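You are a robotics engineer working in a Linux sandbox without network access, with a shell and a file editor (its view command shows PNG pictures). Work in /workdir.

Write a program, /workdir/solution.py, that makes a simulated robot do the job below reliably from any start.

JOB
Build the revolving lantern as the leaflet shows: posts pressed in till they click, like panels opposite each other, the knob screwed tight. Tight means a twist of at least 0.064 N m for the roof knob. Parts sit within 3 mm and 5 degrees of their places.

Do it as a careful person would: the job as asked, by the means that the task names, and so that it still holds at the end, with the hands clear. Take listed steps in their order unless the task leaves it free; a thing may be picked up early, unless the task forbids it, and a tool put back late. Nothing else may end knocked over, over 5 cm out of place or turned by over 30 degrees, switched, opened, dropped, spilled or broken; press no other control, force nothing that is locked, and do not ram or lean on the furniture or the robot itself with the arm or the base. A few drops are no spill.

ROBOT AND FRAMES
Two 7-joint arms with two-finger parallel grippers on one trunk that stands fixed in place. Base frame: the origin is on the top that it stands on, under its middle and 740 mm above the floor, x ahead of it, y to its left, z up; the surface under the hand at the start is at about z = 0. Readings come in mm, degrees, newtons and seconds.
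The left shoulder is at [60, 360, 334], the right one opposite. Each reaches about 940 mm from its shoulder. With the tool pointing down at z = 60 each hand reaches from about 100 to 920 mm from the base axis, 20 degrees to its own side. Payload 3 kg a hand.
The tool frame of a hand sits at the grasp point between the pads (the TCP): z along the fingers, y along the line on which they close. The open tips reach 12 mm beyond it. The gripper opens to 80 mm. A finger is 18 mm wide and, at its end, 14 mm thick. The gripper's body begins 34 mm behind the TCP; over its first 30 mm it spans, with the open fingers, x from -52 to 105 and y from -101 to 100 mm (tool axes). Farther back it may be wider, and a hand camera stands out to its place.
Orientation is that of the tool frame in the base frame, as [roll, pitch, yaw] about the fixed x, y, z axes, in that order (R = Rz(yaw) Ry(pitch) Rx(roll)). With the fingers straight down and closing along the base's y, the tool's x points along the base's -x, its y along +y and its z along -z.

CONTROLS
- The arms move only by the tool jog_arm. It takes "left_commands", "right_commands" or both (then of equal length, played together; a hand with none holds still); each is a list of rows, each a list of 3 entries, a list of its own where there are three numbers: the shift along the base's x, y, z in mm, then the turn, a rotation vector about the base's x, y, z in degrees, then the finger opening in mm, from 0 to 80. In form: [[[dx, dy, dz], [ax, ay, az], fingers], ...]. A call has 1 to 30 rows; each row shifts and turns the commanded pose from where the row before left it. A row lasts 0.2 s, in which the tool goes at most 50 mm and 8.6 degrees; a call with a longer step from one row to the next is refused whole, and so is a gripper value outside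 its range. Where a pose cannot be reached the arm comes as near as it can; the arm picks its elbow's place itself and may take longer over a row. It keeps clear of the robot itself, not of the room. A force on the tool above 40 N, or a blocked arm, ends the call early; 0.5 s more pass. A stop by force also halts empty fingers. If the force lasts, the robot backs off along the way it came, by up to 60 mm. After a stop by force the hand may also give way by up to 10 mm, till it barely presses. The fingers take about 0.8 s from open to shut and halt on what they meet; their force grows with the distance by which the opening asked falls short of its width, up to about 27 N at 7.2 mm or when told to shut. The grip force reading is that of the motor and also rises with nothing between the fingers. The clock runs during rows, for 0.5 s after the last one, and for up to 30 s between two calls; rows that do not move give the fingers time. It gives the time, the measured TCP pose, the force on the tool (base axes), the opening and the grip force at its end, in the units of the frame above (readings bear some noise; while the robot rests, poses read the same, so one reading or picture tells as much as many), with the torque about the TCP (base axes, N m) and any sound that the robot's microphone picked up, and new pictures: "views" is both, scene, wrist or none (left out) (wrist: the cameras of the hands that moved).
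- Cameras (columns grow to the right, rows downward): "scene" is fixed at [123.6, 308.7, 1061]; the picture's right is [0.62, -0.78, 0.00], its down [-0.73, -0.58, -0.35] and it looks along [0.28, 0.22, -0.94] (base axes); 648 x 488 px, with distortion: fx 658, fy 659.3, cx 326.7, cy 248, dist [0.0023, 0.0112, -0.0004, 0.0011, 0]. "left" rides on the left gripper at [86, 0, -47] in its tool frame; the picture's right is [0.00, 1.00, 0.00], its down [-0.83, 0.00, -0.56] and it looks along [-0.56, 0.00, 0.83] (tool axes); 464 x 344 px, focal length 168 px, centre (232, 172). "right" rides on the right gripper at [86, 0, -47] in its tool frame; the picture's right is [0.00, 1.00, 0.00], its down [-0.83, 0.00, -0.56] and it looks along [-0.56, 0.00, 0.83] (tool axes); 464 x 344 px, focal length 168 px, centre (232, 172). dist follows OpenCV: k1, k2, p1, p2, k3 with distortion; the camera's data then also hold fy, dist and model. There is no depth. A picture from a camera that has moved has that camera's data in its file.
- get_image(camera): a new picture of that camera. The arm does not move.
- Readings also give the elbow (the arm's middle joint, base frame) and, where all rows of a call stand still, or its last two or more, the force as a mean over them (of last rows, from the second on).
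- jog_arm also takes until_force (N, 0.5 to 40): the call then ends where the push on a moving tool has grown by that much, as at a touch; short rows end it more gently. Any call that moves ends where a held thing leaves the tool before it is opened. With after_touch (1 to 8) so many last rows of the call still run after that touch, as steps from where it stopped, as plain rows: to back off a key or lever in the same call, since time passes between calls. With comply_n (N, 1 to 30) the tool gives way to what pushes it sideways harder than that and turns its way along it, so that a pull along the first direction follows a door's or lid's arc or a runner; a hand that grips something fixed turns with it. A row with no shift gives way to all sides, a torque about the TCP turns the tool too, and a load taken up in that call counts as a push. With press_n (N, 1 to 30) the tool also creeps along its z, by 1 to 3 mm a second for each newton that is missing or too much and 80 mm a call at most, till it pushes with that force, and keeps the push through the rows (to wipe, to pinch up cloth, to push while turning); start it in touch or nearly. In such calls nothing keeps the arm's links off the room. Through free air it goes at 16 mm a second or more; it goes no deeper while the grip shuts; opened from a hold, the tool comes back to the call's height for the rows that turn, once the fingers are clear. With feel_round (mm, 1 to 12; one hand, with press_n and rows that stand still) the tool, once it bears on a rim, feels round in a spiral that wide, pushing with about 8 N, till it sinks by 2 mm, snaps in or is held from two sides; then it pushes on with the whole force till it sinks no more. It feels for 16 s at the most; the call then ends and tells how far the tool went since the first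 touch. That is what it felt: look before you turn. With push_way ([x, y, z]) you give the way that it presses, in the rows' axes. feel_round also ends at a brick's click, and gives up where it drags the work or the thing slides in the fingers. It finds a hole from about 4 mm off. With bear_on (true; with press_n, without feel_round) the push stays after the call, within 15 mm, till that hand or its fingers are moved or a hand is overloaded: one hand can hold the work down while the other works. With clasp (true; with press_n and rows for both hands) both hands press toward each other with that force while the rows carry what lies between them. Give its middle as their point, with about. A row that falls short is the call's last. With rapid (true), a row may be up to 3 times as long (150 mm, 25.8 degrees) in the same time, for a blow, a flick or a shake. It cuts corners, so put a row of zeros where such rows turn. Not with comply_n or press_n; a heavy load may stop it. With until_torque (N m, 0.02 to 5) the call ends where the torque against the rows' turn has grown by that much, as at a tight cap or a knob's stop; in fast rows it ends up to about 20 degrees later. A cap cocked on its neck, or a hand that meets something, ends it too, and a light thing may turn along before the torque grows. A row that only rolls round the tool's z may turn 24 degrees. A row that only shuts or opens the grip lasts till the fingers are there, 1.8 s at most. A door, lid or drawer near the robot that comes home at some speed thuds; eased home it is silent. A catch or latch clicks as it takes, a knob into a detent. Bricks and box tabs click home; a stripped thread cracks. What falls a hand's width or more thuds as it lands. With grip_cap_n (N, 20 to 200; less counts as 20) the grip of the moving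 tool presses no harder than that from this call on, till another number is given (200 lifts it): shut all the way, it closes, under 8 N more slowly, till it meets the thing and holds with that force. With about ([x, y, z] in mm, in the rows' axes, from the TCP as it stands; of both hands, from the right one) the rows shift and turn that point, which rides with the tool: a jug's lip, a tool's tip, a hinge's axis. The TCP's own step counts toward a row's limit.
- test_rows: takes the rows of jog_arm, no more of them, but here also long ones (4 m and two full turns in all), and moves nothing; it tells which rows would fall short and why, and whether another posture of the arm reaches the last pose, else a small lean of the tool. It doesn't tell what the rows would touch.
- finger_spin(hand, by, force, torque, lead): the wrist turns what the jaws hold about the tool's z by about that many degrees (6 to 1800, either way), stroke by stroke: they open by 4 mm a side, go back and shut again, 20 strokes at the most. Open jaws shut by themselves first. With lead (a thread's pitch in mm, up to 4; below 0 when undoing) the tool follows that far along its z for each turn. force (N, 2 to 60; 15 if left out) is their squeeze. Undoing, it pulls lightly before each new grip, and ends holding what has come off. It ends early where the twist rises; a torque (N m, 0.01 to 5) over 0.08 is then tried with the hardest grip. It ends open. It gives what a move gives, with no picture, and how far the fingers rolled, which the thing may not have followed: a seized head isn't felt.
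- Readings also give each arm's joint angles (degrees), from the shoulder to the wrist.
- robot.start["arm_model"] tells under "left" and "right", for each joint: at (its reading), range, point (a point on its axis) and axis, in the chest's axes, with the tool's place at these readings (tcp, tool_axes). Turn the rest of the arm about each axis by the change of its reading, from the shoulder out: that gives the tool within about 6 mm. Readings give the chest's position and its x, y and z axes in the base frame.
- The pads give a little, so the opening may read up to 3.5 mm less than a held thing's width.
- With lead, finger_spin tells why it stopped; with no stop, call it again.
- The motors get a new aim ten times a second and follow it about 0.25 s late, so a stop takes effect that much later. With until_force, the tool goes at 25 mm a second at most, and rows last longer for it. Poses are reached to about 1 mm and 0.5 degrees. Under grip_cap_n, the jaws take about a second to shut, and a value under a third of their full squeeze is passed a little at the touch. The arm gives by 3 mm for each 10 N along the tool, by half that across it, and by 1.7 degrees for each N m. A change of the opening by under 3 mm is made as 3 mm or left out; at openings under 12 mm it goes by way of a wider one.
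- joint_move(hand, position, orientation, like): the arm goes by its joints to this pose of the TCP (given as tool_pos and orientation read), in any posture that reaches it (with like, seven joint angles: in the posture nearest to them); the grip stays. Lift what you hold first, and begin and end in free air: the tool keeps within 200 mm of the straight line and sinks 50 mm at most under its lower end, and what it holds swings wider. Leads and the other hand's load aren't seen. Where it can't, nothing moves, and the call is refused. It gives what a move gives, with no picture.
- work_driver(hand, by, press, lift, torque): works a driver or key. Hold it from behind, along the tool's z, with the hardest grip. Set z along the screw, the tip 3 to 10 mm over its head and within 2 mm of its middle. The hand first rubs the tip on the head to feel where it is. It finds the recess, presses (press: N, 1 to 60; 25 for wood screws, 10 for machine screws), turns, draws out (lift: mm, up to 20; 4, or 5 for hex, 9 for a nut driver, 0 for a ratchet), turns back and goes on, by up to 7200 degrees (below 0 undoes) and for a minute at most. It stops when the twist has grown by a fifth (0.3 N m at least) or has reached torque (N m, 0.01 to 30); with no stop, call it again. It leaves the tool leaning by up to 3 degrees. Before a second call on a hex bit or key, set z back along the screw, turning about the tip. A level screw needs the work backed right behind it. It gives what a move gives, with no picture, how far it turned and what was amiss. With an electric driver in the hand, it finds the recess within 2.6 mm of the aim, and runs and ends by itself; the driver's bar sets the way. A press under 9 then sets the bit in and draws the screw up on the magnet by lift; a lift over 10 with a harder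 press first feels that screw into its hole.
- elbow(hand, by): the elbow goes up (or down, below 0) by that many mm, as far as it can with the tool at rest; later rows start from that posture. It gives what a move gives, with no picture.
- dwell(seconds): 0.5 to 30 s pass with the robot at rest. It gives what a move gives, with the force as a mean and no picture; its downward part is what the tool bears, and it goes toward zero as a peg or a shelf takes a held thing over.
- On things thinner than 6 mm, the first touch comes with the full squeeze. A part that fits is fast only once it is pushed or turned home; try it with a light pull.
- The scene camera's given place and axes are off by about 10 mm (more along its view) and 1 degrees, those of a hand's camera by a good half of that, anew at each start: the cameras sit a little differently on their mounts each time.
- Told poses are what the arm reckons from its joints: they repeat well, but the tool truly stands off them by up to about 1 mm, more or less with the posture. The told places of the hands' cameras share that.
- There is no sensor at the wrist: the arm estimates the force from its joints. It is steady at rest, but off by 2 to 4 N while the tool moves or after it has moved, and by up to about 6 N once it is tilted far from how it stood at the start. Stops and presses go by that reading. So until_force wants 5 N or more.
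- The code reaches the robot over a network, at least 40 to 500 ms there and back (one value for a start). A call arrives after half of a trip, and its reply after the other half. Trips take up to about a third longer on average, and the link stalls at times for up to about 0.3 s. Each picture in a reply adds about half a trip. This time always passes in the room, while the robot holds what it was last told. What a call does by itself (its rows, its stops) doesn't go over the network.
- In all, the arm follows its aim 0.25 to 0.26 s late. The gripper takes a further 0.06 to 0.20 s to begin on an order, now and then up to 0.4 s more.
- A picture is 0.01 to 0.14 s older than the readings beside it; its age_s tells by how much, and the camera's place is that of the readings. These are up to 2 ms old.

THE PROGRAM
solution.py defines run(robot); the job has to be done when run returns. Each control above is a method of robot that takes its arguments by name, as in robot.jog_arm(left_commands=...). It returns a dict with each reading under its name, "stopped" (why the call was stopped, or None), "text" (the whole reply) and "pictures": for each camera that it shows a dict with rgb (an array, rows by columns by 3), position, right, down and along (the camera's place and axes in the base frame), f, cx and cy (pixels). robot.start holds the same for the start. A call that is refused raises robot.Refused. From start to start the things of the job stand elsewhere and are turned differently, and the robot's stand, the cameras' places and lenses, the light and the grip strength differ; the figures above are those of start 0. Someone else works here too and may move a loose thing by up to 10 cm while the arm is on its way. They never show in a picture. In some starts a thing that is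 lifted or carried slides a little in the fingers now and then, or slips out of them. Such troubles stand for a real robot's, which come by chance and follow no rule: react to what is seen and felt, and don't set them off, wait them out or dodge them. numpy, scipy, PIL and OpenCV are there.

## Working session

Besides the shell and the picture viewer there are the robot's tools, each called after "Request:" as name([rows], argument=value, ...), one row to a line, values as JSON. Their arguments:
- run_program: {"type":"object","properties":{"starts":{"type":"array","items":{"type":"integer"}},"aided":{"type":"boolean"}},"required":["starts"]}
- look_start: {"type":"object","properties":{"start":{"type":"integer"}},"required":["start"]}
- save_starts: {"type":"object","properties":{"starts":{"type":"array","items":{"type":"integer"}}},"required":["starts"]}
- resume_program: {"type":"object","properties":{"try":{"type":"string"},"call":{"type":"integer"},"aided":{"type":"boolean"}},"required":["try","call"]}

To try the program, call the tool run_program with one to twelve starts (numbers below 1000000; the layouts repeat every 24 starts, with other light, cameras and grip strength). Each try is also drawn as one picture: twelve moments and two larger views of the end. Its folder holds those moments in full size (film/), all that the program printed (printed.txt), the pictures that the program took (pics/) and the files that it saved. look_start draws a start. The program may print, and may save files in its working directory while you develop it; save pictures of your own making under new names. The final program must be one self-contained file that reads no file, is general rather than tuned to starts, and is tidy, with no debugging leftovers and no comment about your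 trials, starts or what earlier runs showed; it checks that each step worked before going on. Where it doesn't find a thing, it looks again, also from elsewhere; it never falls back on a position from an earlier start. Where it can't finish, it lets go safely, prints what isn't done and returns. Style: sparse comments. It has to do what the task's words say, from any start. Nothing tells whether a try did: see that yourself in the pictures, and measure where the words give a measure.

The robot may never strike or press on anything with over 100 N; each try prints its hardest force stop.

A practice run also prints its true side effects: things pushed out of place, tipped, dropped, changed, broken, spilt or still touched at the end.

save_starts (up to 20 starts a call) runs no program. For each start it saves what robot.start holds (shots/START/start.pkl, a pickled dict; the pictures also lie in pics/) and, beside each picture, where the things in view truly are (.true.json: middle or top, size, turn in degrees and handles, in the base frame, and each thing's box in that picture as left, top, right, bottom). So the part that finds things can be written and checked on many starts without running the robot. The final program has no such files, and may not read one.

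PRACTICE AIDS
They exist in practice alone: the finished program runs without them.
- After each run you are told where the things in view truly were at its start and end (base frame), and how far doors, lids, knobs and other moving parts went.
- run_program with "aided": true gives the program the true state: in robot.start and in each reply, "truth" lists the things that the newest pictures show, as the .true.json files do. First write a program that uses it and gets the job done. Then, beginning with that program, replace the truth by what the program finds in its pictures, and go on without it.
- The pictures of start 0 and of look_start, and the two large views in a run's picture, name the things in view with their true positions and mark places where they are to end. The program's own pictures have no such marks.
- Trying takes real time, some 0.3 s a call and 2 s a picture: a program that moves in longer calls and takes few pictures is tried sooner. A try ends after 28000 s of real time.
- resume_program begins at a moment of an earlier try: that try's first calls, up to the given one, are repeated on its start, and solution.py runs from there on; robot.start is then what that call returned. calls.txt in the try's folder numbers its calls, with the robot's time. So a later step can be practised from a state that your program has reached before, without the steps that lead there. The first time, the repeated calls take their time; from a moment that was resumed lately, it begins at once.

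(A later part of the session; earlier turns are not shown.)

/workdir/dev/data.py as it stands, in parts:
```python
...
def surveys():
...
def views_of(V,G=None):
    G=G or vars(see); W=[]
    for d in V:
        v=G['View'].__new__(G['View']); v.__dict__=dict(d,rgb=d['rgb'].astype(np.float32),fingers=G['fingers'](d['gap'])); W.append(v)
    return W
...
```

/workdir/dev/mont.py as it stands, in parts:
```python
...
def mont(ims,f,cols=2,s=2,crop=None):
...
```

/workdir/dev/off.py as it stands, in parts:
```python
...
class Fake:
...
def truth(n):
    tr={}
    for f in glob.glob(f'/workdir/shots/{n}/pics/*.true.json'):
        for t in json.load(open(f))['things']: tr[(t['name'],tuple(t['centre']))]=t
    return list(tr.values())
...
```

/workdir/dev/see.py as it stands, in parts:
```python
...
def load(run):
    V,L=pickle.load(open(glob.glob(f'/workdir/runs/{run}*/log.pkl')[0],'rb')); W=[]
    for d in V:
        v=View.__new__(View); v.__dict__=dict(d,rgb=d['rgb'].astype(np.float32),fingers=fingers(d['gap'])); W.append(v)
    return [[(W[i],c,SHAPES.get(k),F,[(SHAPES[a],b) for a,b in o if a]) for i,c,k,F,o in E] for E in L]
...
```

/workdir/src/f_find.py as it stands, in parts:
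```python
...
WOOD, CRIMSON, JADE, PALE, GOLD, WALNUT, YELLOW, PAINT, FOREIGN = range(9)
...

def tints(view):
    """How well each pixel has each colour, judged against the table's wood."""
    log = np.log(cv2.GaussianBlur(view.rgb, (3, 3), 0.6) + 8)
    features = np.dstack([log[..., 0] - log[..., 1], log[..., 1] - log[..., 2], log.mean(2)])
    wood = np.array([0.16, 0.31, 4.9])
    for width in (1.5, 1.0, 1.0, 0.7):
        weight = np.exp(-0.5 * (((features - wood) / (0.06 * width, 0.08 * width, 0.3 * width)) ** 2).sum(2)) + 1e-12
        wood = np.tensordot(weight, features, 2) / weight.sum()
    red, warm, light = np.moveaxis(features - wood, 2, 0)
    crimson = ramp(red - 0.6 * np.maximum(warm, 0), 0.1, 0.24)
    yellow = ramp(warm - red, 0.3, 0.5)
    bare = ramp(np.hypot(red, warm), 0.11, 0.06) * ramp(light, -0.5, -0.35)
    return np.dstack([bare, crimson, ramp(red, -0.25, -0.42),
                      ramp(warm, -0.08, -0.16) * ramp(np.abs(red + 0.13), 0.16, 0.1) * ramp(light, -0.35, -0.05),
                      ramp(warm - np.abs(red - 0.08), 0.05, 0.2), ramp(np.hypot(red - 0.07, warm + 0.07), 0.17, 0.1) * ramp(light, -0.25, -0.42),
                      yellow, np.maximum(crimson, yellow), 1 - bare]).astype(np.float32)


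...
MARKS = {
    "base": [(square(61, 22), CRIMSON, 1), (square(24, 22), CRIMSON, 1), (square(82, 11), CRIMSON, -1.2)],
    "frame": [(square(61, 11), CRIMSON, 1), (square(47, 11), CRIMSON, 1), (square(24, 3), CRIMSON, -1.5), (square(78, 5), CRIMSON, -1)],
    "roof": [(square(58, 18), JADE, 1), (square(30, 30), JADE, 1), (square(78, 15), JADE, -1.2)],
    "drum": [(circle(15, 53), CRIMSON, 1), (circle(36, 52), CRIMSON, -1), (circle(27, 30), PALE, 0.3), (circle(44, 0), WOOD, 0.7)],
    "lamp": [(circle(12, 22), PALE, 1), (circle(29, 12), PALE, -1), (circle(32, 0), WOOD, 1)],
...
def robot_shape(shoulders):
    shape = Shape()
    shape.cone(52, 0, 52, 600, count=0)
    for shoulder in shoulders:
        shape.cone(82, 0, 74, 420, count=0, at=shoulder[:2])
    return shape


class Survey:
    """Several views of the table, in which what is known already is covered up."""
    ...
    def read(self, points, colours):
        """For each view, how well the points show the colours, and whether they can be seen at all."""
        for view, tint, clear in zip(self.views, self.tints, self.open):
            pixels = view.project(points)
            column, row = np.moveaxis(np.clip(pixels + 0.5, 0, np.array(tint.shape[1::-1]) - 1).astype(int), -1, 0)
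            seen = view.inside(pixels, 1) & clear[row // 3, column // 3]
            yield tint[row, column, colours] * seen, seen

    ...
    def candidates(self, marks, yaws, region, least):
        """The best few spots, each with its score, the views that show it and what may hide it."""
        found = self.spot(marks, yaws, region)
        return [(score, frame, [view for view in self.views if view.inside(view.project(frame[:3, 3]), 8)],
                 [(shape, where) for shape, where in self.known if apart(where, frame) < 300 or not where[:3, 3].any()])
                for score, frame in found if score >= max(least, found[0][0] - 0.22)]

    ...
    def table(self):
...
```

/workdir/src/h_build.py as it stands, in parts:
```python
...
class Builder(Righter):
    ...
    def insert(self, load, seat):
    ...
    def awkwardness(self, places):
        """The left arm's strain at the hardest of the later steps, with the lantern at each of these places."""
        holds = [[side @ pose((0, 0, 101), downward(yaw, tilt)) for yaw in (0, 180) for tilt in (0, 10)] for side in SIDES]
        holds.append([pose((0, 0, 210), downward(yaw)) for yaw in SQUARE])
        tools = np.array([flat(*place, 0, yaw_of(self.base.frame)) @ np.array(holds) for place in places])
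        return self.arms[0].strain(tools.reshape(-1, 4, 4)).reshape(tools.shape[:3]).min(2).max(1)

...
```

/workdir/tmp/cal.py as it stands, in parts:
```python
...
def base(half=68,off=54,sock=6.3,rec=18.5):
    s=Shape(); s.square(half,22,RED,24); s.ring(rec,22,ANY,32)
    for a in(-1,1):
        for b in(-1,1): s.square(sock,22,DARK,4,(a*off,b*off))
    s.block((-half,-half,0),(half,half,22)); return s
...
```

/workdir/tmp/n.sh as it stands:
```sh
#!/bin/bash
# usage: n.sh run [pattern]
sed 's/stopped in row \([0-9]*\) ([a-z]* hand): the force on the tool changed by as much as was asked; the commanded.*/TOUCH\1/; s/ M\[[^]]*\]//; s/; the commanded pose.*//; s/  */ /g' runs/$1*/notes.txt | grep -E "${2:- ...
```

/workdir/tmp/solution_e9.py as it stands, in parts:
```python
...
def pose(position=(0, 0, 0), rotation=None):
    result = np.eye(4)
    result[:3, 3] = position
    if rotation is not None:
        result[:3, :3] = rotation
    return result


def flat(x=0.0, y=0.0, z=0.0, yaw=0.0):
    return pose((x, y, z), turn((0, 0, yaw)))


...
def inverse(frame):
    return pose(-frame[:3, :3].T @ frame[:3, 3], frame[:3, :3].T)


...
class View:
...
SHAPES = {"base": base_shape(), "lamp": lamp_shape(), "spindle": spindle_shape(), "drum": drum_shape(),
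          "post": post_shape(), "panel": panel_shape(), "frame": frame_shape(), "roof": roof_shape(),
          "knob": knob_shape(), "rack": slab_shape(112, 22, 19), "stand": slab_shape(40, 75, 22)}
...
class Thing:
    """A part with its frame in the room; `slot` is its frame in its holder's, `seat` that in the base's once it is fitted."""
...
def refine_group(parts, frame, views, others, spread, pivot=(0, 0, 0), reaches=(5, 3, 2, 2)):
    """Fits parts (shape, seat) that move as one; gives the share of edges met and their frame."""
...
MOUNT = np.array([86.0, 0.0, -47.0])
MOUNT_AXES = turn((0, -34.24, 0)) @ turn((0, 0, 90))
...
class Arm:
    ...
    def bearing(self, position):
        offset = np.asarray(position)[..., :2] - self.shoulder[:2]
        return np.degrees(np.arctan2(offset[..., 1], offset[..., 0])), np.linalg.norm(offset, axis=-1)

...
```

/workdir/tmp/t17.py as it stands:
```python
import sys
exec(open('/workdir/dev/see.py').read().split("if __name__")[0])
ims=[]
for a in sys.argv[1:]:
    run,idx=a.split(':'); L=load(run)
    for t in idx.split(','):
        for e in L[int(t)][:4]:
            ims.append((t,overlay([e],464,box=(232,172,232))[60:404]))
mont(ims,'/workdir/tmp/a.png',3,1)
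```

```bash
cd /workdir; cat dev/data.py dev/off.py | head -70; cat runs/047_start0/pics/026_left.json | tr -d ' \n' | head -c 500; echo; grep -n -A22 "^class View" src/b_vision.py | cut -d- -f2-; nproc
```

```text
import sys,os
sys.path.insert(0,'/workdir/dev')
from see import *
import see
def surveys():
    f='/workdir/tmp/surveys.pkl'
    D=pickle.load(open(f,'rb')) if os.path.exists(f) else {}
    new=False
    for r in sorted(glob.glob('/workdir/runs/*/truth.pkl')):
        name=r.split('/')[-2]
        if name in D or not os.path.exists(r.replace('truth','log')): continue
        X=pickle.load(open(r.replace('truth','log'),'rb'))
        if len(X)!=2: D[name]=None; continue
        V,L=X
        E=[e for e in L[:6] if len(e)>=5 and e[0][2]=='base' and not e[0][4]]
        D[name]=([V[e[0]] for e in E[0]],pickle.load(open(r,'rb'))) if E else None; new=True
    if new: pickle.dump(D,open(f,'wb'))
    return {k:v for k,v in D.items() if v}
def views_of(V,G=None):
    G=G or vars(see); W=[]
    for d in V:
        v=G['View'].__new__(G['View']); v.__dict__=dict(d,rgb=d['rgb'].astype(np.float32),fingers=G['fingers'](d['gap'])); W.append(v)
    return W
if __name__=='__main__':
    for k,(V,T) in surveys().items():
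        o=[]
        for v in views_of(V):
            P=lift(GRID[(GRID[...,0]>120)&(GRID[...,0]<500)&(GRID[...,1]>-200)&(GRID[...,1]<480)],0); px=v.project(P); px=px[v.inside(px)&(px[:,1]<220)]
            o.append(str(np.median(v.sample(px[None,:30000])[0],0).astype(int)) if len(px)>500 else '-')
        print(k,len(T),*o)
import sys,pickle,glob,json
for f in sorted(glob.glob('/workdir/src/[a-h]_*.py'))+['/workdir/dev/dlib.py']: exec(open(f).read())
class Fake:
    def __init__(s,n): s.start=pickle.load(open(f'/workdir/shots/{n}/start.pkl','rb'))
def truth(n):
    tr={}
    for f in glob.glob(f'/workdir/shots/{n}/pics/*.true.json'):
        for t in json.load(open(f))['things']: tr[(t['name'],tuple(t['centre']))]=t
    return list(tr.values())
class Off(Logged,Handler):
    def note(self,*a,**k): pass
def world(n):
    d=Off(Fake(n)); d.from_truth(truth(n)); return d
{"position":[349.5,134.1,391.3],"right":[0.6118,0.791,-0.0086],"down":[0.7866,-0.6071,0.1129],"along":[0.0842,-0.0759,-0.9936],"f":167.5,"cx":232.0,"cy":172.0,"age_s":0.034}
10:class View:
    def __init__(self, picture, hand, tool, gap):
        self.rgb = np.asarray(picture["rgb"], np.float32)
        axes = np.column_stack([picture["right"], picture["down"], picture["along"]])
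        self.told = pose(picture["position"], Rotation.from_matrix(axes).as_matrix())
        self.camera = self.told
        self.focal = np.array([picture["f"], picture.get("fy", picture["f"])], float)
        self.centre = np.array([picture["cx"], picture["cy"]], float) - 0.5
        self.dist = np.asarray(picture.get("dist", np.zeros(5)), float)
        self.hand, self.tool, self.gap, self.fingers = hand, tool, gap, fingers(gap)

    def project(self, points, camera=None):
        local = apply(inverse(self.camera if camera is None else camera), points)
        xy = local[..., :2] / np.maximum(local[..., 2:], 1e-3)
        r2 = np.minimum((xy ** 2).sum(-1, keepdims=True), 4.0)
        return xy * (1 + r2 * (self.dist[0] + r2 * self.dist[1])) * self.focal + self.centre

    def inside(self, pixels, margin=2.0):
        size = np.array(self.rgb.shape[1::-1]) - 1
        return ((pixels >= margin) & (pixels <= size - margin)).all(-1)

    def sample(self, pixels, image=None):
        grid = np.clip(pixels, -10, 2000).astype(np.float32)
2
```

```bash
cd /workdir; cat > tmp/t18.py <<'E'
import sys,time; sys.path.insert(0,'/workdir/dev')
exec(open('/workdir/dev/off.py').read())
import data
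from PIL import Image
D=data.surveys()
body=(robot_shape([np.array([60,360,334.]),np.array([60,-360,334.])]),np.eye(4))
def raw(run):
    if run in D:
        W=data.views_of(D[run][0],globals())
        for v in W: v.camera=v.told
        return W[:5],D[run][1]
    W=[]
    for f in sorted(glob.glob(f'/workdir/runs/{run}/pics/*.json'))[3:8]:
        p=json.load(open(f)); p['rgb']=np.array(Image.open(f[:-4]+'png').convert('RGB')); v=View(p,f.split('_')[-1][:-5],None,0)
        v.tool=v.told@inverse(pose(MOUNT,MOUNT_AXES)); W.append(v)
    return W,truth(int(run.split('start')[1]))
if __name__=='__main__':
  for run in sys.argv[1:]:
    W,T=raw(run); c=[t['centre'] for t in T if t['name']=='lantern base']
    if not c: continue
    S=Survey(W,[body]); tab=S.table(); out=[]
    for score,F,views,others in S.candidates(MARKS['base'],range(0,90,6),tab>0,0.3):
        sh=[refine_group([(SHAPES['base'],np.eye(4))],F,[v],others,(8,8,6,.3,.3,5),reaches=(8,5,3,2))[0] for v in views]
        out.append('%s %.2f %s'%('TRUE' if np.hypot(*(F[:2,3]-c[0][:2]))<20 else 'f',score,np.round(sh,2)))
    print(run,' | '.join(out))
E
python3 tmp/t18.py 047_start0 $(ls runs | grep -E "^04[067]_" | grep -v 047_start0 | tr '\n' ' ')
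```

```text
047_start0 TRUE 0.77 [0.95 0.95 0.98 0.87 0.89] | f 0.66 [0.95 0.35 0.26 0.31 0.42] | TRUE 0.63 [0.34 0.31 0.2  0.17 0.27] | f 0.61 [0.15 0.19 0.11 0.16 0.27]
040_start12 TRUE 0.90 [0.98 0.95 0.96 1.  ]
040_start3 TRUE 0.85 [0.92 0.94 0.92 0.41] | f 0.69 [0.92 0.94 0.93 0.89] | f 0.64 [0.24 0.16 0.23 0.34]
040_start4 TRUE 0.82 [0.92 0.99 0.95] | f 0.70 [0.92 0.99 0.95] | f 0.65 [0.28 0.16 0.17] | f 0.63 [0.92 0.29 0.43 0.53]
040_start40 TRUE 0.92 [0.88 0.97 0.88 0.82]
040_start46 TRUE 0.87 [0.91 0.99 0.9 ] | TRUE 0.65 [0.9  0.46 0.4 ] | TRUE 0.65 [0.41 0.29 0.9 ]
040_start6 TRUE 0.86 [0.95 0.95 0.98 0.69] | f 0.65 [0.21 0.23 0.22 0.24]
040_start8 TRUE 0.91 [0.95 0.94 0.97 0.96]
040_start9 TRUE 0.92 [0.97 0.98 0.9 ]
046_start0 TRUE 0.77 [0.64 0.96 0.98 0.87 0.9 ] | TRUE 0.67 [0.99 0.43 0.25 0.64 0.46] | f 0.61 [0.17 0.3  0.2  0.31 0.3 ] | f 0.61 [0.29 0.19 0.32 0.19 0.47]
046_start10 TRUE 0.89 [0.97 0.98 0.9  0.98] | f 0.68 [0.48 0.98 0.89]
046_start11 TRUE 0.87 [0.98 0.94 0.9  0.74] | TRUE 0.66 [0.98 0.94 0.91 0.19]
046_start14 TRUE 0.92 [0.98 0.98 0.98 0.99]
046_start15 TRUE 0.85 [0.98 0.98 0.93 0.88] | f 0.65 [0.53 0.39 0.29 0.3 ] | f 0.64 [0.98 0.34 0.93 0.4 ] | f 0.63 [0.4  0.98 0.3  0.88]
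046_start22 TRUE 0.89 [0.9  1.   0.92] | f 0.68 [0.89 0.49 0.78]
046_start23 TRUE 0.91 [0.98 0.94 0.95]
046_start5 TRUE 0.92 [0.91 0.94 0.89 0.98]
046_start7 TRUE 0.87 [0.98 0.97 1.  ] | f 0.65 [0.98 0.97 0.38 0.42] | f 0.65 [0.16 0.19 0.33]
046_start8 TRUE 0.91 [0.95 0.93 0.95 0.96]
047_start6 TRUE 0.87 [0.96 0.94 0.98 0.9 ] | f 0.65 [0.3  0.28 0.97 0.89]
047_start8 TRUE 0.91 [0.96 0.93 0.97 0.96]
```

```bash
cd /workdir; for s in 0 5 10 11 14; do echo $s; tmp/n.sh 046_start$s "^(spin|knob|seat knob| truth roof knob|in .* (2[01][0-9])\.[0-9]*\] F)" 230 | tail -9 | sed 's/stops so far.*//'; done | cut -c1-220
```

```text
0
knob 0.54 [1.27 1.4 6.97]
 truth roof knob [417.0, 276.0, 221.0] 88.00 6 [202.0, 241.0]
spin l t1517 [417.6 275.8 222.1] F[ 2.5 0.9 -1.8] gap 38.7/0 fingers rolled: 2.0 | strokes: 2 | stopped: the twist at the wrist rose to the torque asked for
spin l t1529 [417.9 276.6 222.2] F[ 1.6 0. -2.3] gap 38.9/0 fingers rolled: 2.0 | strokes: 2 | stopped: the twist at the wrist rose to the torque asked for
knob 0.46 [2.33 0.35 7.25]
 truth roof knob [418.0, 277.0, 221.0] 86.00 6 [202.0, 241.0]
 truth roof knob [418.0, 277.0, 221.0] 86.00 6 [202.0, 241.0]
seat knob 0.47 [2.51 1.1 0.21] [-0. 0. -0.]
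seat knob 0.57 [-0.99 -2.96 0.25] [ 0.01 -0. 0. ]
5
spin r t1300 [214.5 -10.9 214.8] F[0.6 0.1 0.7] gap 38.9/0 fingers rolled: 900.0 | strokes: 6
knob 0.94 [-0.78 0.55 0.67]
 truth roof knob [214.0, -10.0, 216.0] -89.00 0 [198.0, 234.0]
spin r t1336 [214.4 -10.9 214.5] F[1.4 1.5 1. ] gap 38.6/0 fingers rolled: 250.0 | strokes: 4 | stopped: the twist at the wrist rose to the torque asked for
spin r t1348 [214.4 -10.9 214.3] F[ 2.2 -0.2 -0.4] gap 38.6/0 fingers rolled: 2.0 | strokes: 2 | stopped: the twist at the wrist rose to the torque asked for
knob 0.86 [-0.51 -0.72 -0.24]
 truth roof knob [214.0, -11.0, 215.0] 13.00 0 [197.0, 233.0]
 truth roof knob [214.0, -11.0, 215.0] 13.00 0 [197.0, 233.0]
seat knob 0.94 [0.2 0.28 0.1 ] [ 0. 0. -0.]
10
spin l t1260 [245.1 -61.3 217.1] F[1.4 0.3 0.1] gap 38.6/0 fingers rolled: 900.0 | strokes: 6
knob 0.85 [-0.15 0.91 0.89]
 truth roof knob [246.0, -61.0, 216.0] -177.00 0 [198.0, 234.0]
spin l t1296 [245.8 -61.4 216.6] F[ 0.6 -1.1 -1.3] gap 38.6/0 fingers rolled: 261.0 | strokes: 4 | stopped: the twist at the wrist rose to the torque asked for
spin l t1308 [246.2 -60.9 216.5] F[ 0.5 -0.6 -1.2] gap 38.4/0 fingers rolled: 2.0 | strokes: 2 | stopped: the twist at the wrist rose to the torque asked for
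knob 0.90 [-0.04 1.75 0.76]
 truth roof knob [246.0, -61.0, 215.0] -86.00 0 [197.0, 233.0]
 truth roof knob [246.0, -61.0, 215.0] -86.00 0 [197.0, 233.0]
seat knob 0.92 [ 0.24 -0.03 -0.07] [ 0. -0.01 -0. ]
11
spin r t1335 [217.9 -40.4 213.7] F[ 1.9 -0.2 0.1] gap 40.3/0 fingers rolled: 900.0 | strokes: 6
knob 0.91 [-0.46 -0.12 0.83]
 truth roof knob [218.0, -40.0, 216.0] -164.00 0 [198.0, 234.0]
spin r t1360 [218.2 -39.7 213. ] F[-1.2 -0.1 -0.3] gap 39.2/0 fingers rolled: 136.0 | strokes: 3 | stopped: the twist at the wrist rose to the torque asked for
spin r t1373 [218.5 -39.7 212.9] F[ 0. -1.1 -1.2] gap 40.3/0 fingers rolled: 8.0 | strokes: 2 | stopped: the twist at the wrist rose to the torque asked for
knob 0.87 [-0.94 0.85 1.08]
 truth roof knob [219.0, -40.0, 215.0] 22.00 0 [197.0, 233.0]
 truth roof knob [219.0, -40.0, 215.0] 22.00 0 [197.0, 233.0]
seat knob 0.95 [ 0.02 -0.24 0.04] [-0. 0. -0.]
14
spin l t2933 [386.8 187.5 214.9] F[-0.2 0.6 -0.9] gap 38.8/0 fingers rolled: 940.0 | strokes: 6
knob 0.83 [-0.47 1.53 0.13]
 truth roof knob [387.0, 187.0, 216.0] -17.00 0 [198.0, 234.0]
spin l t2968 [386.9 187.1 214.4] F[ 1.3 0.8 -0.3] gap 38.4/0 fingers rolled: 209.0 | strokes: 4 | stopped: the twist at the wrist rose to the torque asked for
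spin l t2981 [387.1 186.8 214.1] F[1. 0.7 0.1] gap 39.6/0 fingers rolled: 9.0 | strokes: 2 | stopped: the twist at the wrist rose to the torque asked for
knob 0.88 [0.28 0.76 0.57]
 truth roof knob [387.0, 187.0, 215.0] 110.00 0 [197.0, 233.0]
 truth roof knob [387.0, 187.0, 215.0] 110.00 0 [197.0, 233.0]
seat knob 0.80 [-0.06 0.03 -0.11] [-0.01 0. -0. ]
```

```bash
cd /workdir; tmp/n.sh 046_start0 "." 200 | grep -v -E "^(posture| no)" | grep -n -m1 -B12 -A34 "^spin" | cut -d- -f2- | cut -c1-175
```

```text
#180 held knob 0.80 1.71 1.73
 err knob [ 1.3 -0.3 -0.2] tilt 0 1.3
#181 lantern [ 1.14 0.54 0.36 0.04 -0.03 -0.11] 0.92
#182 held knob 0.74 1.62 1.68
 err knob [0.5 0. 0.1] tilt 1 0.1
#183 lantern [-0.29 0.36 0.33 0.05 -0.04 -0. ] 0.92
off [-0.69 0.13 -0.1 ] [0.07 0.04 0.05]
#184 held knob 0.81 1.75 1.70
 err knob [-0.2 -0.6 0.7] tilt 1 0.4
#185 lantern [ 0.13 -0. 0.38 0.04 -0.02 0.01] 0.89
off [-0.53 0.31 0.52] [0.03 0.4 0.04]
in 203.24 l t1140 [417.1 274.8 217.2] F[ 0.7 0.6 -1. ] gap 25.1/27 TOUCH4
0.3] gap 40.0/0 fingers rolled: 1080.0 | strokes: 7
#186 refit knob [-0.96 1.6 0.04 -0. -0. 0. ] 0.30
#187 refit knob [-1.9 0.68 -0.03 -0. 0. 0. ] 0.51
#188 refit knob [ 0.32 -0.15 0.1 -0. 0. -0. ] 0.36
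#189 refit knob [-1.85 -0.63 0.07 0. 0. -0. ] 0.84
#190 refit knob [-1.51 -1.31 -0.49 0. 0.01 -0. ] 0.84
#191 refit knob [-0.37 -2.96 -0.36 0. 0. -0. ] 0.52
#192 refit knob [-0.73 -1.08 -0.11 0. -0. 0. ] 0.20
#193 refit knob [ 0.65 0.25 0.08 0. 0. -0. ] 0.23
knob 0.84 [-1.85 -0.63 3.07]
 truth roof knob [416.0, 276.0, 218.0] -83.00 0 [200.0, 236.0]
spin l t1276 [414.2 275.3 213.2] F[ 1.4 0. -0.1] gap 38.9/0 fingers rolled: 900.0 | strokes: 6
#194 refit knob [-0.22 -1.11 -0.14 -0. 0. 0. ] 0.16
#195 refit knob [ 0.2 -0.1 -0.12 -0. 0. -0. ] 0.20
#196 refit knob [-0.68 -1.45 0.19 0. 0. -0. ] 0.28
#197 refit knob [ 0.17 -1.84 -0.18 0. 0. -0. ] 0.23
#198 refit knob [-0.54 1.5 0.18 -0. 0. -0. ] 0.29
#199 refit knob [-0.1 0.11 -0.18 -0. 0. 0. ] 0.28
#200 refit knob [ 0.48 -0.19 -0. -0. 0. -0. ] 0.25
#201 refit knob [ 1.39 -0.89 -0.13 -0. 0. 0. ] 0.28
knob 0.29 [-0.54 1.5 4.18]
 truth roof knob [414.0, 276.0, 216.0] 95.00 0 [198.0, 234.0]
Setback: the knob is not tight on the roof
UNWOUND left 3.42 [ 16. -14. -2. 126. -0. 79. 0.] l t1287 [488.1 257.5 380.3] F[ 0.6 0.7 -0.3] gap 44.0/0 
#202 refit knob [-2.15 -2.51 -3.26 -0. -0. 0. ] 0.72
#203 search knob [[1.0, 0.72, 0.01], [0.6, 0.55, 0.0]] [414.71 274.86 198.14]
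 truth roof knob [414.0, 276.0, 216.0] 95.00 0 [198.0, 234.0]
found knob [414.71 274.86 216.14] 0.01
== left 1.15 tilt 0 yaw 111 [0. 0.] 
#204 refit knob [ 0.11 0.64 -0.04 -0. -0. 0. ] 0.85
#205 refit knob [ 0.16 -0.14 -0.02 -0.01 -0. 0.01] 0.86
down [ 0.11 -0.47 -0.01] l t1322 [414.5 275.3 212.6] F[1.5 0.2 0.9] gap 44.0/0 
shut l t1324 [414.5 275.3 212.6] F[1.5 0.2 1. ] gap 24.6/27 
== left 0.86 tilt 0 yaw -149 [0. 0.] 
#206 held knob 0.85 1.79 1.75
```

```bash
cd /workdir; tmp/n.sh 046_start14 "^(found|== stand|LOST|Setback|set )| truth roof knob" 120 | head -40; echo; tmp/n.sh 046_start7 "^(found|== stand|LOST|Setback|set |shut.* gap 2[3-7]\.)| truth roof knob" 120 | tail -32 | head -16
```

```text
Setback: the post could not be reached: the left hand could not get to [217. 573. 169.]
found post [216.49 573.82 75.2 ] 0.07
 truth roof knob [490.0, 513.0, 13.0] -102.00 90 [0.0, 26.0]
found knob [489.96 512.97 12.85] 91.99
== stand 0.00 [651.67 646.5 14.02] 34.88
Setback: the knob could not be reached: the knob is not where it was
 truth roof knob [520.0, 594.0, 11.0] -179.00 114 [-11.0, 32.0]
found knob [520. 593.99 11.29] 114.62
== stand 24.00 [405.18 424.39 16.72] 41.91
set l t992 [406. 424.8 16.7] F[ 1.6 0.9 -0.9] gap 36.7/23 TOUCH5
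 truth roof knob [406.0, 427.0, 11.0] 101.00 114 [-11.0, 32.0]
found knob [406.07 427.65 10.72] 113.19
== stand 22.00 [656. 647.44 19.98] 26.00
set l t1044 [656.5 648.2 19.7] F[1.3 1.6 0.6] gap 25.0/23 
 truth roof knob [666.0, 621.0, 11.0] -24.00 114 [-13.0, 35.0]
found knob [665.58 621.46 11.54] 113.95
== stand 0.00 [280. 684. 14.] 26.00
set l t1094 [279.7 683.6 13.8] F[0.2 0.8 0.4] gap 24.8/23 TOUCH5
 truth roof knob [278.0, 688.0, 11.0] 163.00 114 [-13.0, 35.0]
found knob [278.55 688.19 11.18] 114.28
== stand 22.00 [656. 646.94 19.69] 26.00
set l t1147 [655.5 647.2 19.5] F[ 0.7 -0.3 -0.5] gap 24.8/22 
 truth roof knob [648.0, 622.0, 11.0] -81.00 114 [-11.0, 32.0]
found knob [647.53 621.63 11.35] 114.17
== stand 0.00 [280. 684. 14.07] 25.96
set l t1198 [279.4 684.2 13.8] F[ 1.1 1. -1.2] gap 24.8/23 TOUCH5
 truth roof knob [278.0, 689.0, 11.0] 131.00 114 [-11.0, 32.0]
found knob [278.27 689.19 11.04] 114.45
== stand 22.00 [656. 647.05 19.74] 26.00
set l t1251 [656.3 646.9 19.6] F[0.2 0.3 1.6] gap 25.0/23 
 truth roof knob [666.0, 618.0, 11.0] -1.00 114 [-13.0, 35.0]
found knob [666.07 618.24 11.8 ] 113.48
== stand 36.00 [444. 480. 17.] 26.00
set l t1308 [444.6 479.9 17.4] F[ 1. 1.6 -0.2] gap 25.2/23 TOUCH5
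 truth roof knob [440.0, 484.0, 11.0] -167.00 114 [-13.0, 35.0]
found knob [440.37 484.33 11.59] 113.47
Setback: there is no way to bring the knob to its place
 truth roof knob [440.0, 484.0, 11.0] -167.00 114 [-13.0, 35.0]
found knob [440.14 484.45 11.4 ] 113.45
== stand 22.00 [656. 646.82 19.64] 25.99

shut r t961 [252.4 189.3 14.3] F[-0.2 2. 0. ] gap 27.4/26 
 truth roof knob [161.0, 427.0, 13.0] 155.00 90 [0.0, 26.0]
found knob [160.96 426.19 12.81] 92.00
== stand 50.00 [389.32 146.33 20.7 ] 39.55
LOST knob l t1180 [164.9 431.3 20.4] F[ 0.1 1.1 -1.2] gap 0.0/17 
Setback: the knob is not in the fingers
 truth roof knob [146.0, 374.0, 12.0] 64.00 97 [-5.0, 29.0]
found knob [145.99 373.29 12.78] 92.00
Setback: there is no way to bring the knob to its place
 truth roof knob [146.0, 374.0, 12.0] 64.00 97 [-5.0, 29.0]
found knob [145.32 373.3 12.81] 92.00
Setback: there is no way to bring the knob to its place
 truth roof knob [146.0, 374.0, 12.0] 64.00 97 [-5.0, 29.0]
found knob [145.56 372.71 12.8 ] 92.00
Setback: there is no way to bring the knob to its place
 truth roof knob [146.0, 374.0, 12.0] 64.00 97 [-5.0, 29.0]
```

```bash
cd /workdir; cat > tmp/t19.py <<'E'
import sys; sys.path.insert(0,'/workdir/dev')
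exec(open('/workdir/dev/off.py').read())
class B(Logged,Builder):
    def note(self,*a,**k): pass
for n in range(24):
    d=B(Fake(n)); T=truth(n)
    c=[t for t in T if t['name']=='lantern base']
    if not c: print(n,'-'); continue
    c=c[0]; d.base=Thing('base',flat(*c['centre'][:2],0,c['yaw'])); p=d.base.place
    print(n,p[:2],'%.0f'%c['yaw'],'awk %.1f'%d.awkwardness([p[:2]])[0],'rL %.0f rR %.0f r0 %.0f'%(d.arms[0].bearing(p)[1],d.arms[1].bearing(p)[1],np.hypot(*p[:2])))
E
python3 tmp/t19.py; tmp/n.sh 046_start22 "^ no" 200 | sort | uniq -c | sort -rn | head -8
```

```text
0 [344. 285.] -150 awk 27.9 rL 294 rR 705 r0 447
1 [326. -86.] -101 awk 0.0 rL 519 rR 382 r0 337
2 [240. -70.] 135 awk 0.0 rL 466 rR 341 r0 250
3 [241. -12.] -99 awk 0.0 rL 414 rR 392 r0 241
4 [228. -90.] 80 awk 0.0 rL 480 rR 318 r0 245
5 [214. -11.] -74 awk 1.0 rL 402 rR 381 r0 214
6 [306. -74.] -85 awk 0.0 rL 499 rR 377 r0 315
7 [182.  47.] -151 awk 6.4 rL 336 rR 425 r0 188
8 [292. 107.] 95 awk 3.5 rL 343 rR 521 r0 311
9 [198. -58.] 99 awk 0.6 rL 440 rR 332 r0 206
10 [245. -61.] -159 awk 0.0 rL 460 rR 352 r0 252
11 [219. -39.] 179 awk 1.1 rL 430 rR 358 r0 222
12 [250. 197.] 64 awk 34.9 rL 250 rR 589 r0 318
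13 [ 182. -108.] 111 awk 0.0 rL 484 rR 280 r0 212
14 [216. 210.] -136 awk 44.5 rL 216 rR 591 r0 301
15 [261. 185.] -43 awk 32.3 rL 267 rR 581 r0 320
16 [239. -10.] -177 awk 0.0 rL 411 rR 393 r0 239
17 [226. -84.] 166 awk 0.0 rL 474 rR 322 r0 241
18 [223. -90.] 65 awk 0.0 rL 479 rR 315 r0 240
19 [232. 201.] 107 awk 32.7 rL 234 rR 587 r0 307
20 [ 370. -132.] 89 awk 0.0 rL 581 rR 385 r0 393
21 [ 186. -118.] -65 awk 0.0 rL 494 rR 273 r0 220
22 [ 199. -163.] -6 awk 1.1 rL 541 rR 241 r0 257
23 [ 207. -102.] -148 awk 0.0 rL 485 rR 297 r0 231
     12  no left 14.63 tilt 3 yaw 102 [0. 0.] hort: row 12, 13 (row 12: the arm would meet the other arm; short by 18.0 mm and 1.0 degrees; another posture of the arm reaches the last pose)
      8  no left 5.88 tilt 3 yaw 102 [0. 0.] hort: row 12, 13 (row 12: the arm would meet the other arm; short by 17.0 mm and 1.0 degrees; another posture of the arm reaches the last pose)
      8  no left 4.92 tilt 10 yaw 102 [0. 0.] hort: row 12, 13 (row 12: the arm would meet the other arm; short by 24.0 mm and 3.0 degrees; another posture of the arm reaches the last pose)
      6  no left 4.92 tilt 10 yaw 102 [0. 0.] hort: row 12, 13 (row 12: the arm would meet the other arm; short by 26.0 mm and 3.0 degrees; another posture of the arm reaches the last pose)
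      6  no left 4.82 tilt 11 yaw 103 [0. 0.] hort: row 12, 13 (row 12: the arm would meet the other arm; short by 26.0 mm and 2.0 degrees; another posture of the arm reaches the last pose)
      6  no left 13.76 tilt 20 yaw 101 [0. 0.] hort: row 12, 13 (row 12: the arm would meet the other arm; short by 33.0 mm and 4.0 degrees; another posture of the arm reaches the last pose)
      6  no left 13.76 tilt 20 yaw 101 [0. 0.] hort: row 12, 13 (row 12: the arm would meet the other arm; short by 31.0 mm and 4.0 degrees; another posture of the arm reaches the last pose)
      6  no left 13.68 tilt 10 yaw 102 [0. 0.] hort: row 12, 13 (row 12: the arm would meet the other arm; short by 26.0 mm and 3.0 degrees; another posture of the arm reaches the last pose)
```

```bash
cd /workdir; tmp/n.sh 046_start23 "search|Setback|found|LOST|EXC|Failed" 150 | head -12; tmp/n.sh 046_start8 "search|Setback|found|LOST|EXC|Failed:" 150 | head; cat tmp/t16.py | head -30; python3 tmp/t17.py 046_start8:45,046_start8:47 2>&1 | tail -2
```

```text
LOST panel r t624 [363.5 346.2 137.2] F[-1.3 0.3 -0.8] gap 0.0/28 stopped in row 5 (right hand): the held thing left the tool
Setback: the panel is not in the fingers
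#103 search panel [[0.59, 0.88, 88.34], [0.59, 0.85, 90.79], [0.59, 0.61, 75.25]] [422.87 41.11 17.47]
found panel [422.87 41.11 17.47] 88.34
Setback: there is no way to bring the panel to its place
#104 search panel [] None
#105 search panel [[0.7, 0.44, 87.22], [0.7, 0.4, 50.47], [0.69, 0.39, 98.61], [0.69, 0.37, 95.8]] [414.63 58.35 55.78]
#106 search panel [[0.67, 0.97, 90.35], [0.68, 0.93, 89.19], [0.68, 0.92, 90.37]] [456.78 31.97 15.79]
found panel [483.14 136.7 15.13] 89.65
Setback: there is no way to bring the panel to its place
#107 search panel [] None
#108 search panel [[0.67, 0.44, 95.24], [0.64, 0.42, 147.11], [0.64, 0.4, 97.66], [0.66, 0.35, 117.76]] [415.2 45.77 54.15]
Setback: the lamp could not be reached: the left hand could not get to [203. 475. 79.]
#6 search lamp [[0.69, 0.91, 0.0], [0.69, 0.83, 180.0], [0.56, 0.77, 81.13], [0.56, 0.75, 80.56]] [198.22 472.89 0. ]
found lamp [198.22 472.89 12. ] 0.00
Setback: the lamp could not be reached: the left hand could not get to [194. 506. 78.]
#8 search lamp [[0.88, 0.75, 0.0], [0.88, 0.74, 174.79], [0.88, 0.67, 180.0]] [198.71 471.72 0. ]
found lamp [198.71 471.72 12. ] 0.00
Setback: the drum could not be reached: the drum is not where it was
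#32 search drum [[0.74, 0.8, 0.0], [0.68, 0.77, 177.61], [0.68, 0.77, 177.6], [0.68, 0.75, 177.6]] [414.95 217.93 0. ]
found drum [414.95 217.93 29. ] 0.00
LOST post l t560 [450.2 191. 277.9] F[-0.6 0.6 0.7] gap 0.0/26 heard: thud | stopped in row 17 (left hand): the held thing left the tool
exec(open('/workdir/dev/see.py').read().split("if __name__")[0])
import time
class H(Builder):
    def __init__(s): s.load=None; s.body=(robot_shape([np.array([60,360,334.]),np.array([60,-360,334.])]),np.eye(4))
for run,n in (('044_start14',44),('044_start8',48)):
    E=load(run)[n]; h=H(); base=Thing('base',E[0][3]); post=Thing('post',E[1][3]); post.seat=inverse(base.frame)@post.frame
    drum=Thing('drum',base.frame@flat(z=58)); drum.seat=flat(z=58)
    h.things=[base,post,drum]; h.base=base; v=E[0][0]; v.camera=E[0][1]; home=base.frame
    for yaw in range(-15,16,3):
        h.place_lantern(post_pivot:=flat(*apply(home,post.seat[:3,3])[:2])@flat(yaw=yaw)@inverse(flat(*apply(home,post.seat[:3,3])[:2]))@home)
        s,f=h.refit_lantern([v]); print(run,yaw,round(s,2),f[:2,3],round(yaw_of(f),1))
    h.place_lantern(home); s,f=h.refit_lantern([v],8.0,(16,10,6,3,2)); print('wide',s,f[:2,3])
    ^^^^^^^
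ValueError: too many values to unpack (expected 2)
```

```bash
cd /workdir; cat tmp/t17.py; python3 tmp/t17.py 046_start8:45,47 2>&1 | tail -2;  tmp/n.sh 046_start8 "search|truth grooved|EXC|Failed:" 150 | tail -8
```

```text
import sys
exec(open('/workdir/dev/see.py').read().split("if __name__")[0])
ims=[]
for a in sys.argv[1:]:
    run,idx=a.split(':'); L=load(run)
    for t in idx.split(','):
        for e in L[int(t)][:4]:
            ims.append((t,overlay([e],464,box=(232,172,232))[60:404]))
mont(ims,'/workdir/tmp/a.png',3,1)
#32 search drum [[0.74, 0.8, 0.0], [0.68, 0.77, 177.61], [0.68, 0.77, 177.6], [0.68, 0.75, 177.6]] [414.95 217.93 0. ]
#45 search post [] None
#46 search post [[0.55, 0.38, 31.71], [0.53, 0.38, 142.64], [0.53, 0.38, 153.6], [0.55, 0.36, 36.0]] [588.02 198.91 -11.65]
#47 search post [] None
#48 search post [[0.51, 0.26, 89.1], [0.51, 0.25, 93.66], [0.48, 0.27, 95.27], [0.51, 0.24, 88.43]] [178.42 -41.87 15.61]
#49 search post [] None
EXC Traceback (most recent call last):
<run_path>.Failed: the post is not to be found
```

View /workdir/tmp/a.png

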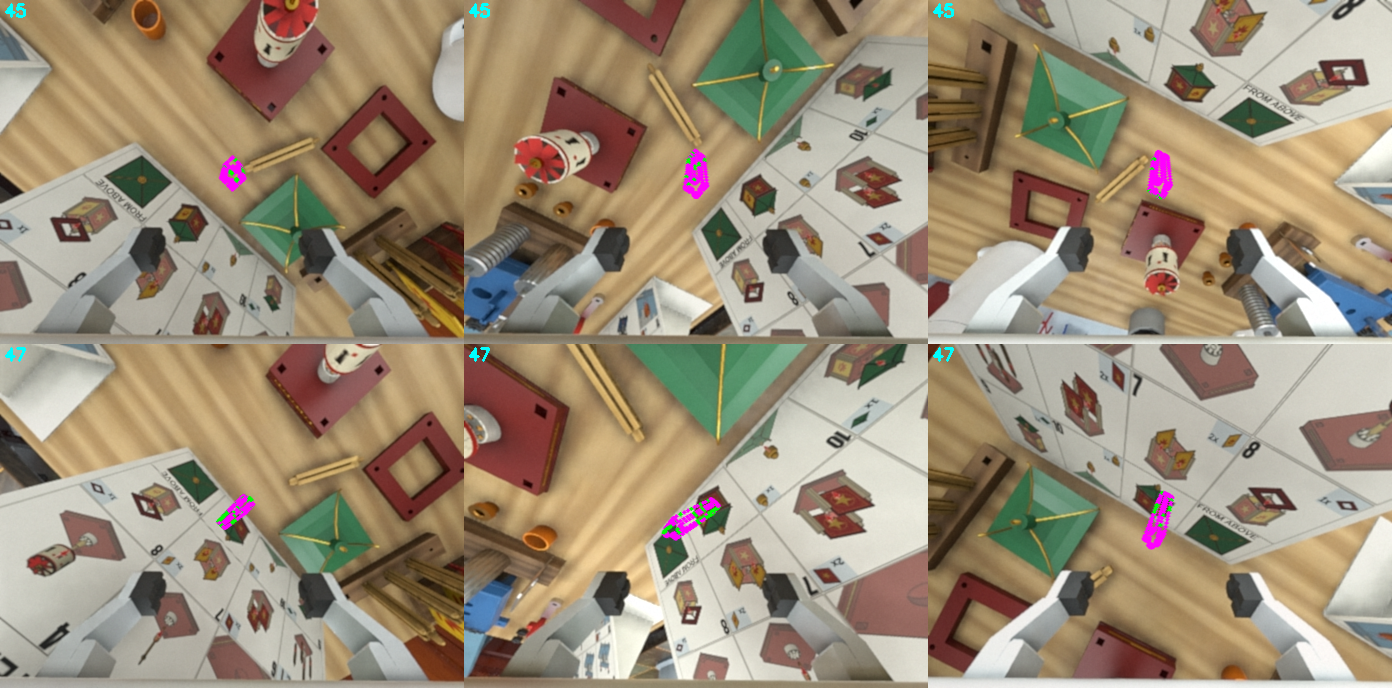

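```bash
cd /workdir; cat > tmp/t20.py <<'E'
exec(open('/workdir/dev/see.py').read().split("if __name__")[0])
src=open('/workdir/src/f_find.py').read(); s=src[src.index('def tints'):src.index('    crimson = ramp')].replace('def tints','def feats')+'    return np.dstack([red,warm,light])\n'; exec(s)
L=load('046_start8'); ims=[]
for e in L[45]+L[47][:1]:
    v=e[0]; v.camera=e[1]; f=feats(v).astype(np.float32); t=tints(v)
    ims.append(('warm',np.dstack([np.clip(128+f[...,1]*600,0,255)]*3).astype(np.uint8)[:260]))
    ims.append(('red',np.dstack([np.clip(128+f[...,0]*900,0,255)]*3).astype(np.uint8)[:260]))
    ims.append(('gold',np.dstack([t[...,GOLD]*255]*3).astype(np.uint8)[:260]))
mont(ims[:6],'/workdir/tmp/a.png',3,1)
E
python3 tmp/t20.py; grep -l "search post" runs/*/notes.txt | tr '\n' ' '
```

```text
runs/026_start31/notes.txt runs/032_start24/notes.txt runs/044_start14/notes.txt runs/044_start6/notes.txt runs/044_start8/notes.txt runs/046_start14/notes.txt runs/046_start8/notes.txt 
```

View /workdir/tmp/a.png

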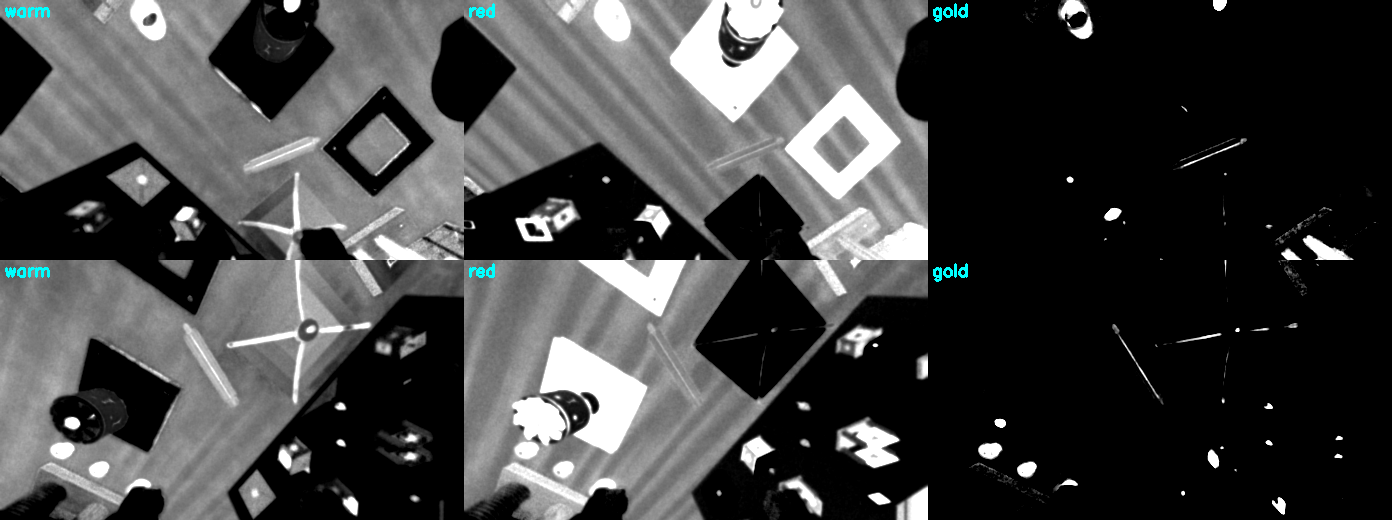

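```bash
cd /workdir; grep -h -E "search (post|spindle)" runs/0{26_start31,32_start24,44_start14,44_start6,44_start8,46_start14}/notes.txt | cut -c1-150; grep -l "search spindle" runs/*/notes.txt | tr '\n' ' '
```

```text
#53 search post [] None
#56 search post [[0.38, 0.37, 90.0], [0.38, 0.37, 90.0], [0.38, 0.36, 87.44], [0.38, 0.33, 90.0]] [325.4  515.29   8.99]
#57 search post [] None
#59 search post [[0.48, 0.63, 90.0], [0.48, 0.59, 90.0], [0.62, 0.46, 95.37], [0.62, 0.44, 90.0]] [445.41 384.85   9.  ]
#64 search post [] None
#67 search post [[0.64, 0.5, 90.0], [0.64, 0.49, 90.0], [0.51, 0.52, 79.95], [0.64, 0.39, 100.44]] [431.66 404.85   8.98]
#69 search post [] None
#48 search post [[0.77, 0.84, 0.05], [0.77, 0.84, 0.05], [0.71, 0.84, 0.05], [0.71, 0.84, 0.05]] [462.94 185.01   9.22]
#55 search post [[0.8, 0.85, 0.13], [0.8, 0.74, 179.78], [0.8, 0.74, 179.78], [0.8, 0.69, 0.33]] [463.62 185.68   9.14]
#70 search post [[0.66, 0.72, 0.31], [0.66, 0.72, 0.33], [0.65, 0.66, 0.84], [0.65, 0.65, 179.74]] [215.77 573.61   5.9 ]
#68 search post [] None
#69 search post [[0.86, 0.68, 0.34], [0.86, 0.68, 0.33], [0.86, 0.67, 0.34], [0.78, 0.68, 0.33]] [337.21 254.76   5.58]
#70 search post [[0.7, 0.82, 0.13], [0.7, 0.82, 0.13], [0.63, 0.82, 0.15], [0.68, 0.72, 178.49]] [338.54 254.8    6.17]
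#52 search post [[0.71, 0.7, 0.27], [0.7, 0.7, 0.24], [0.71, 0.69, 0.22], [0.7, 0.69, 0.28]] [348.92 478.75   6.93]
#53 search post [[0.7, 0.76, 0.07], [0.7, 0.75, 0.08], [0.7, 0.74, 179.84], [0.66, 0.74, 179.84]] [216.43 573.76   6.7 ]
runs/024_start29/notes.txt runs/032_start40/notes.txt runs/032_start46/notes.txt 
```

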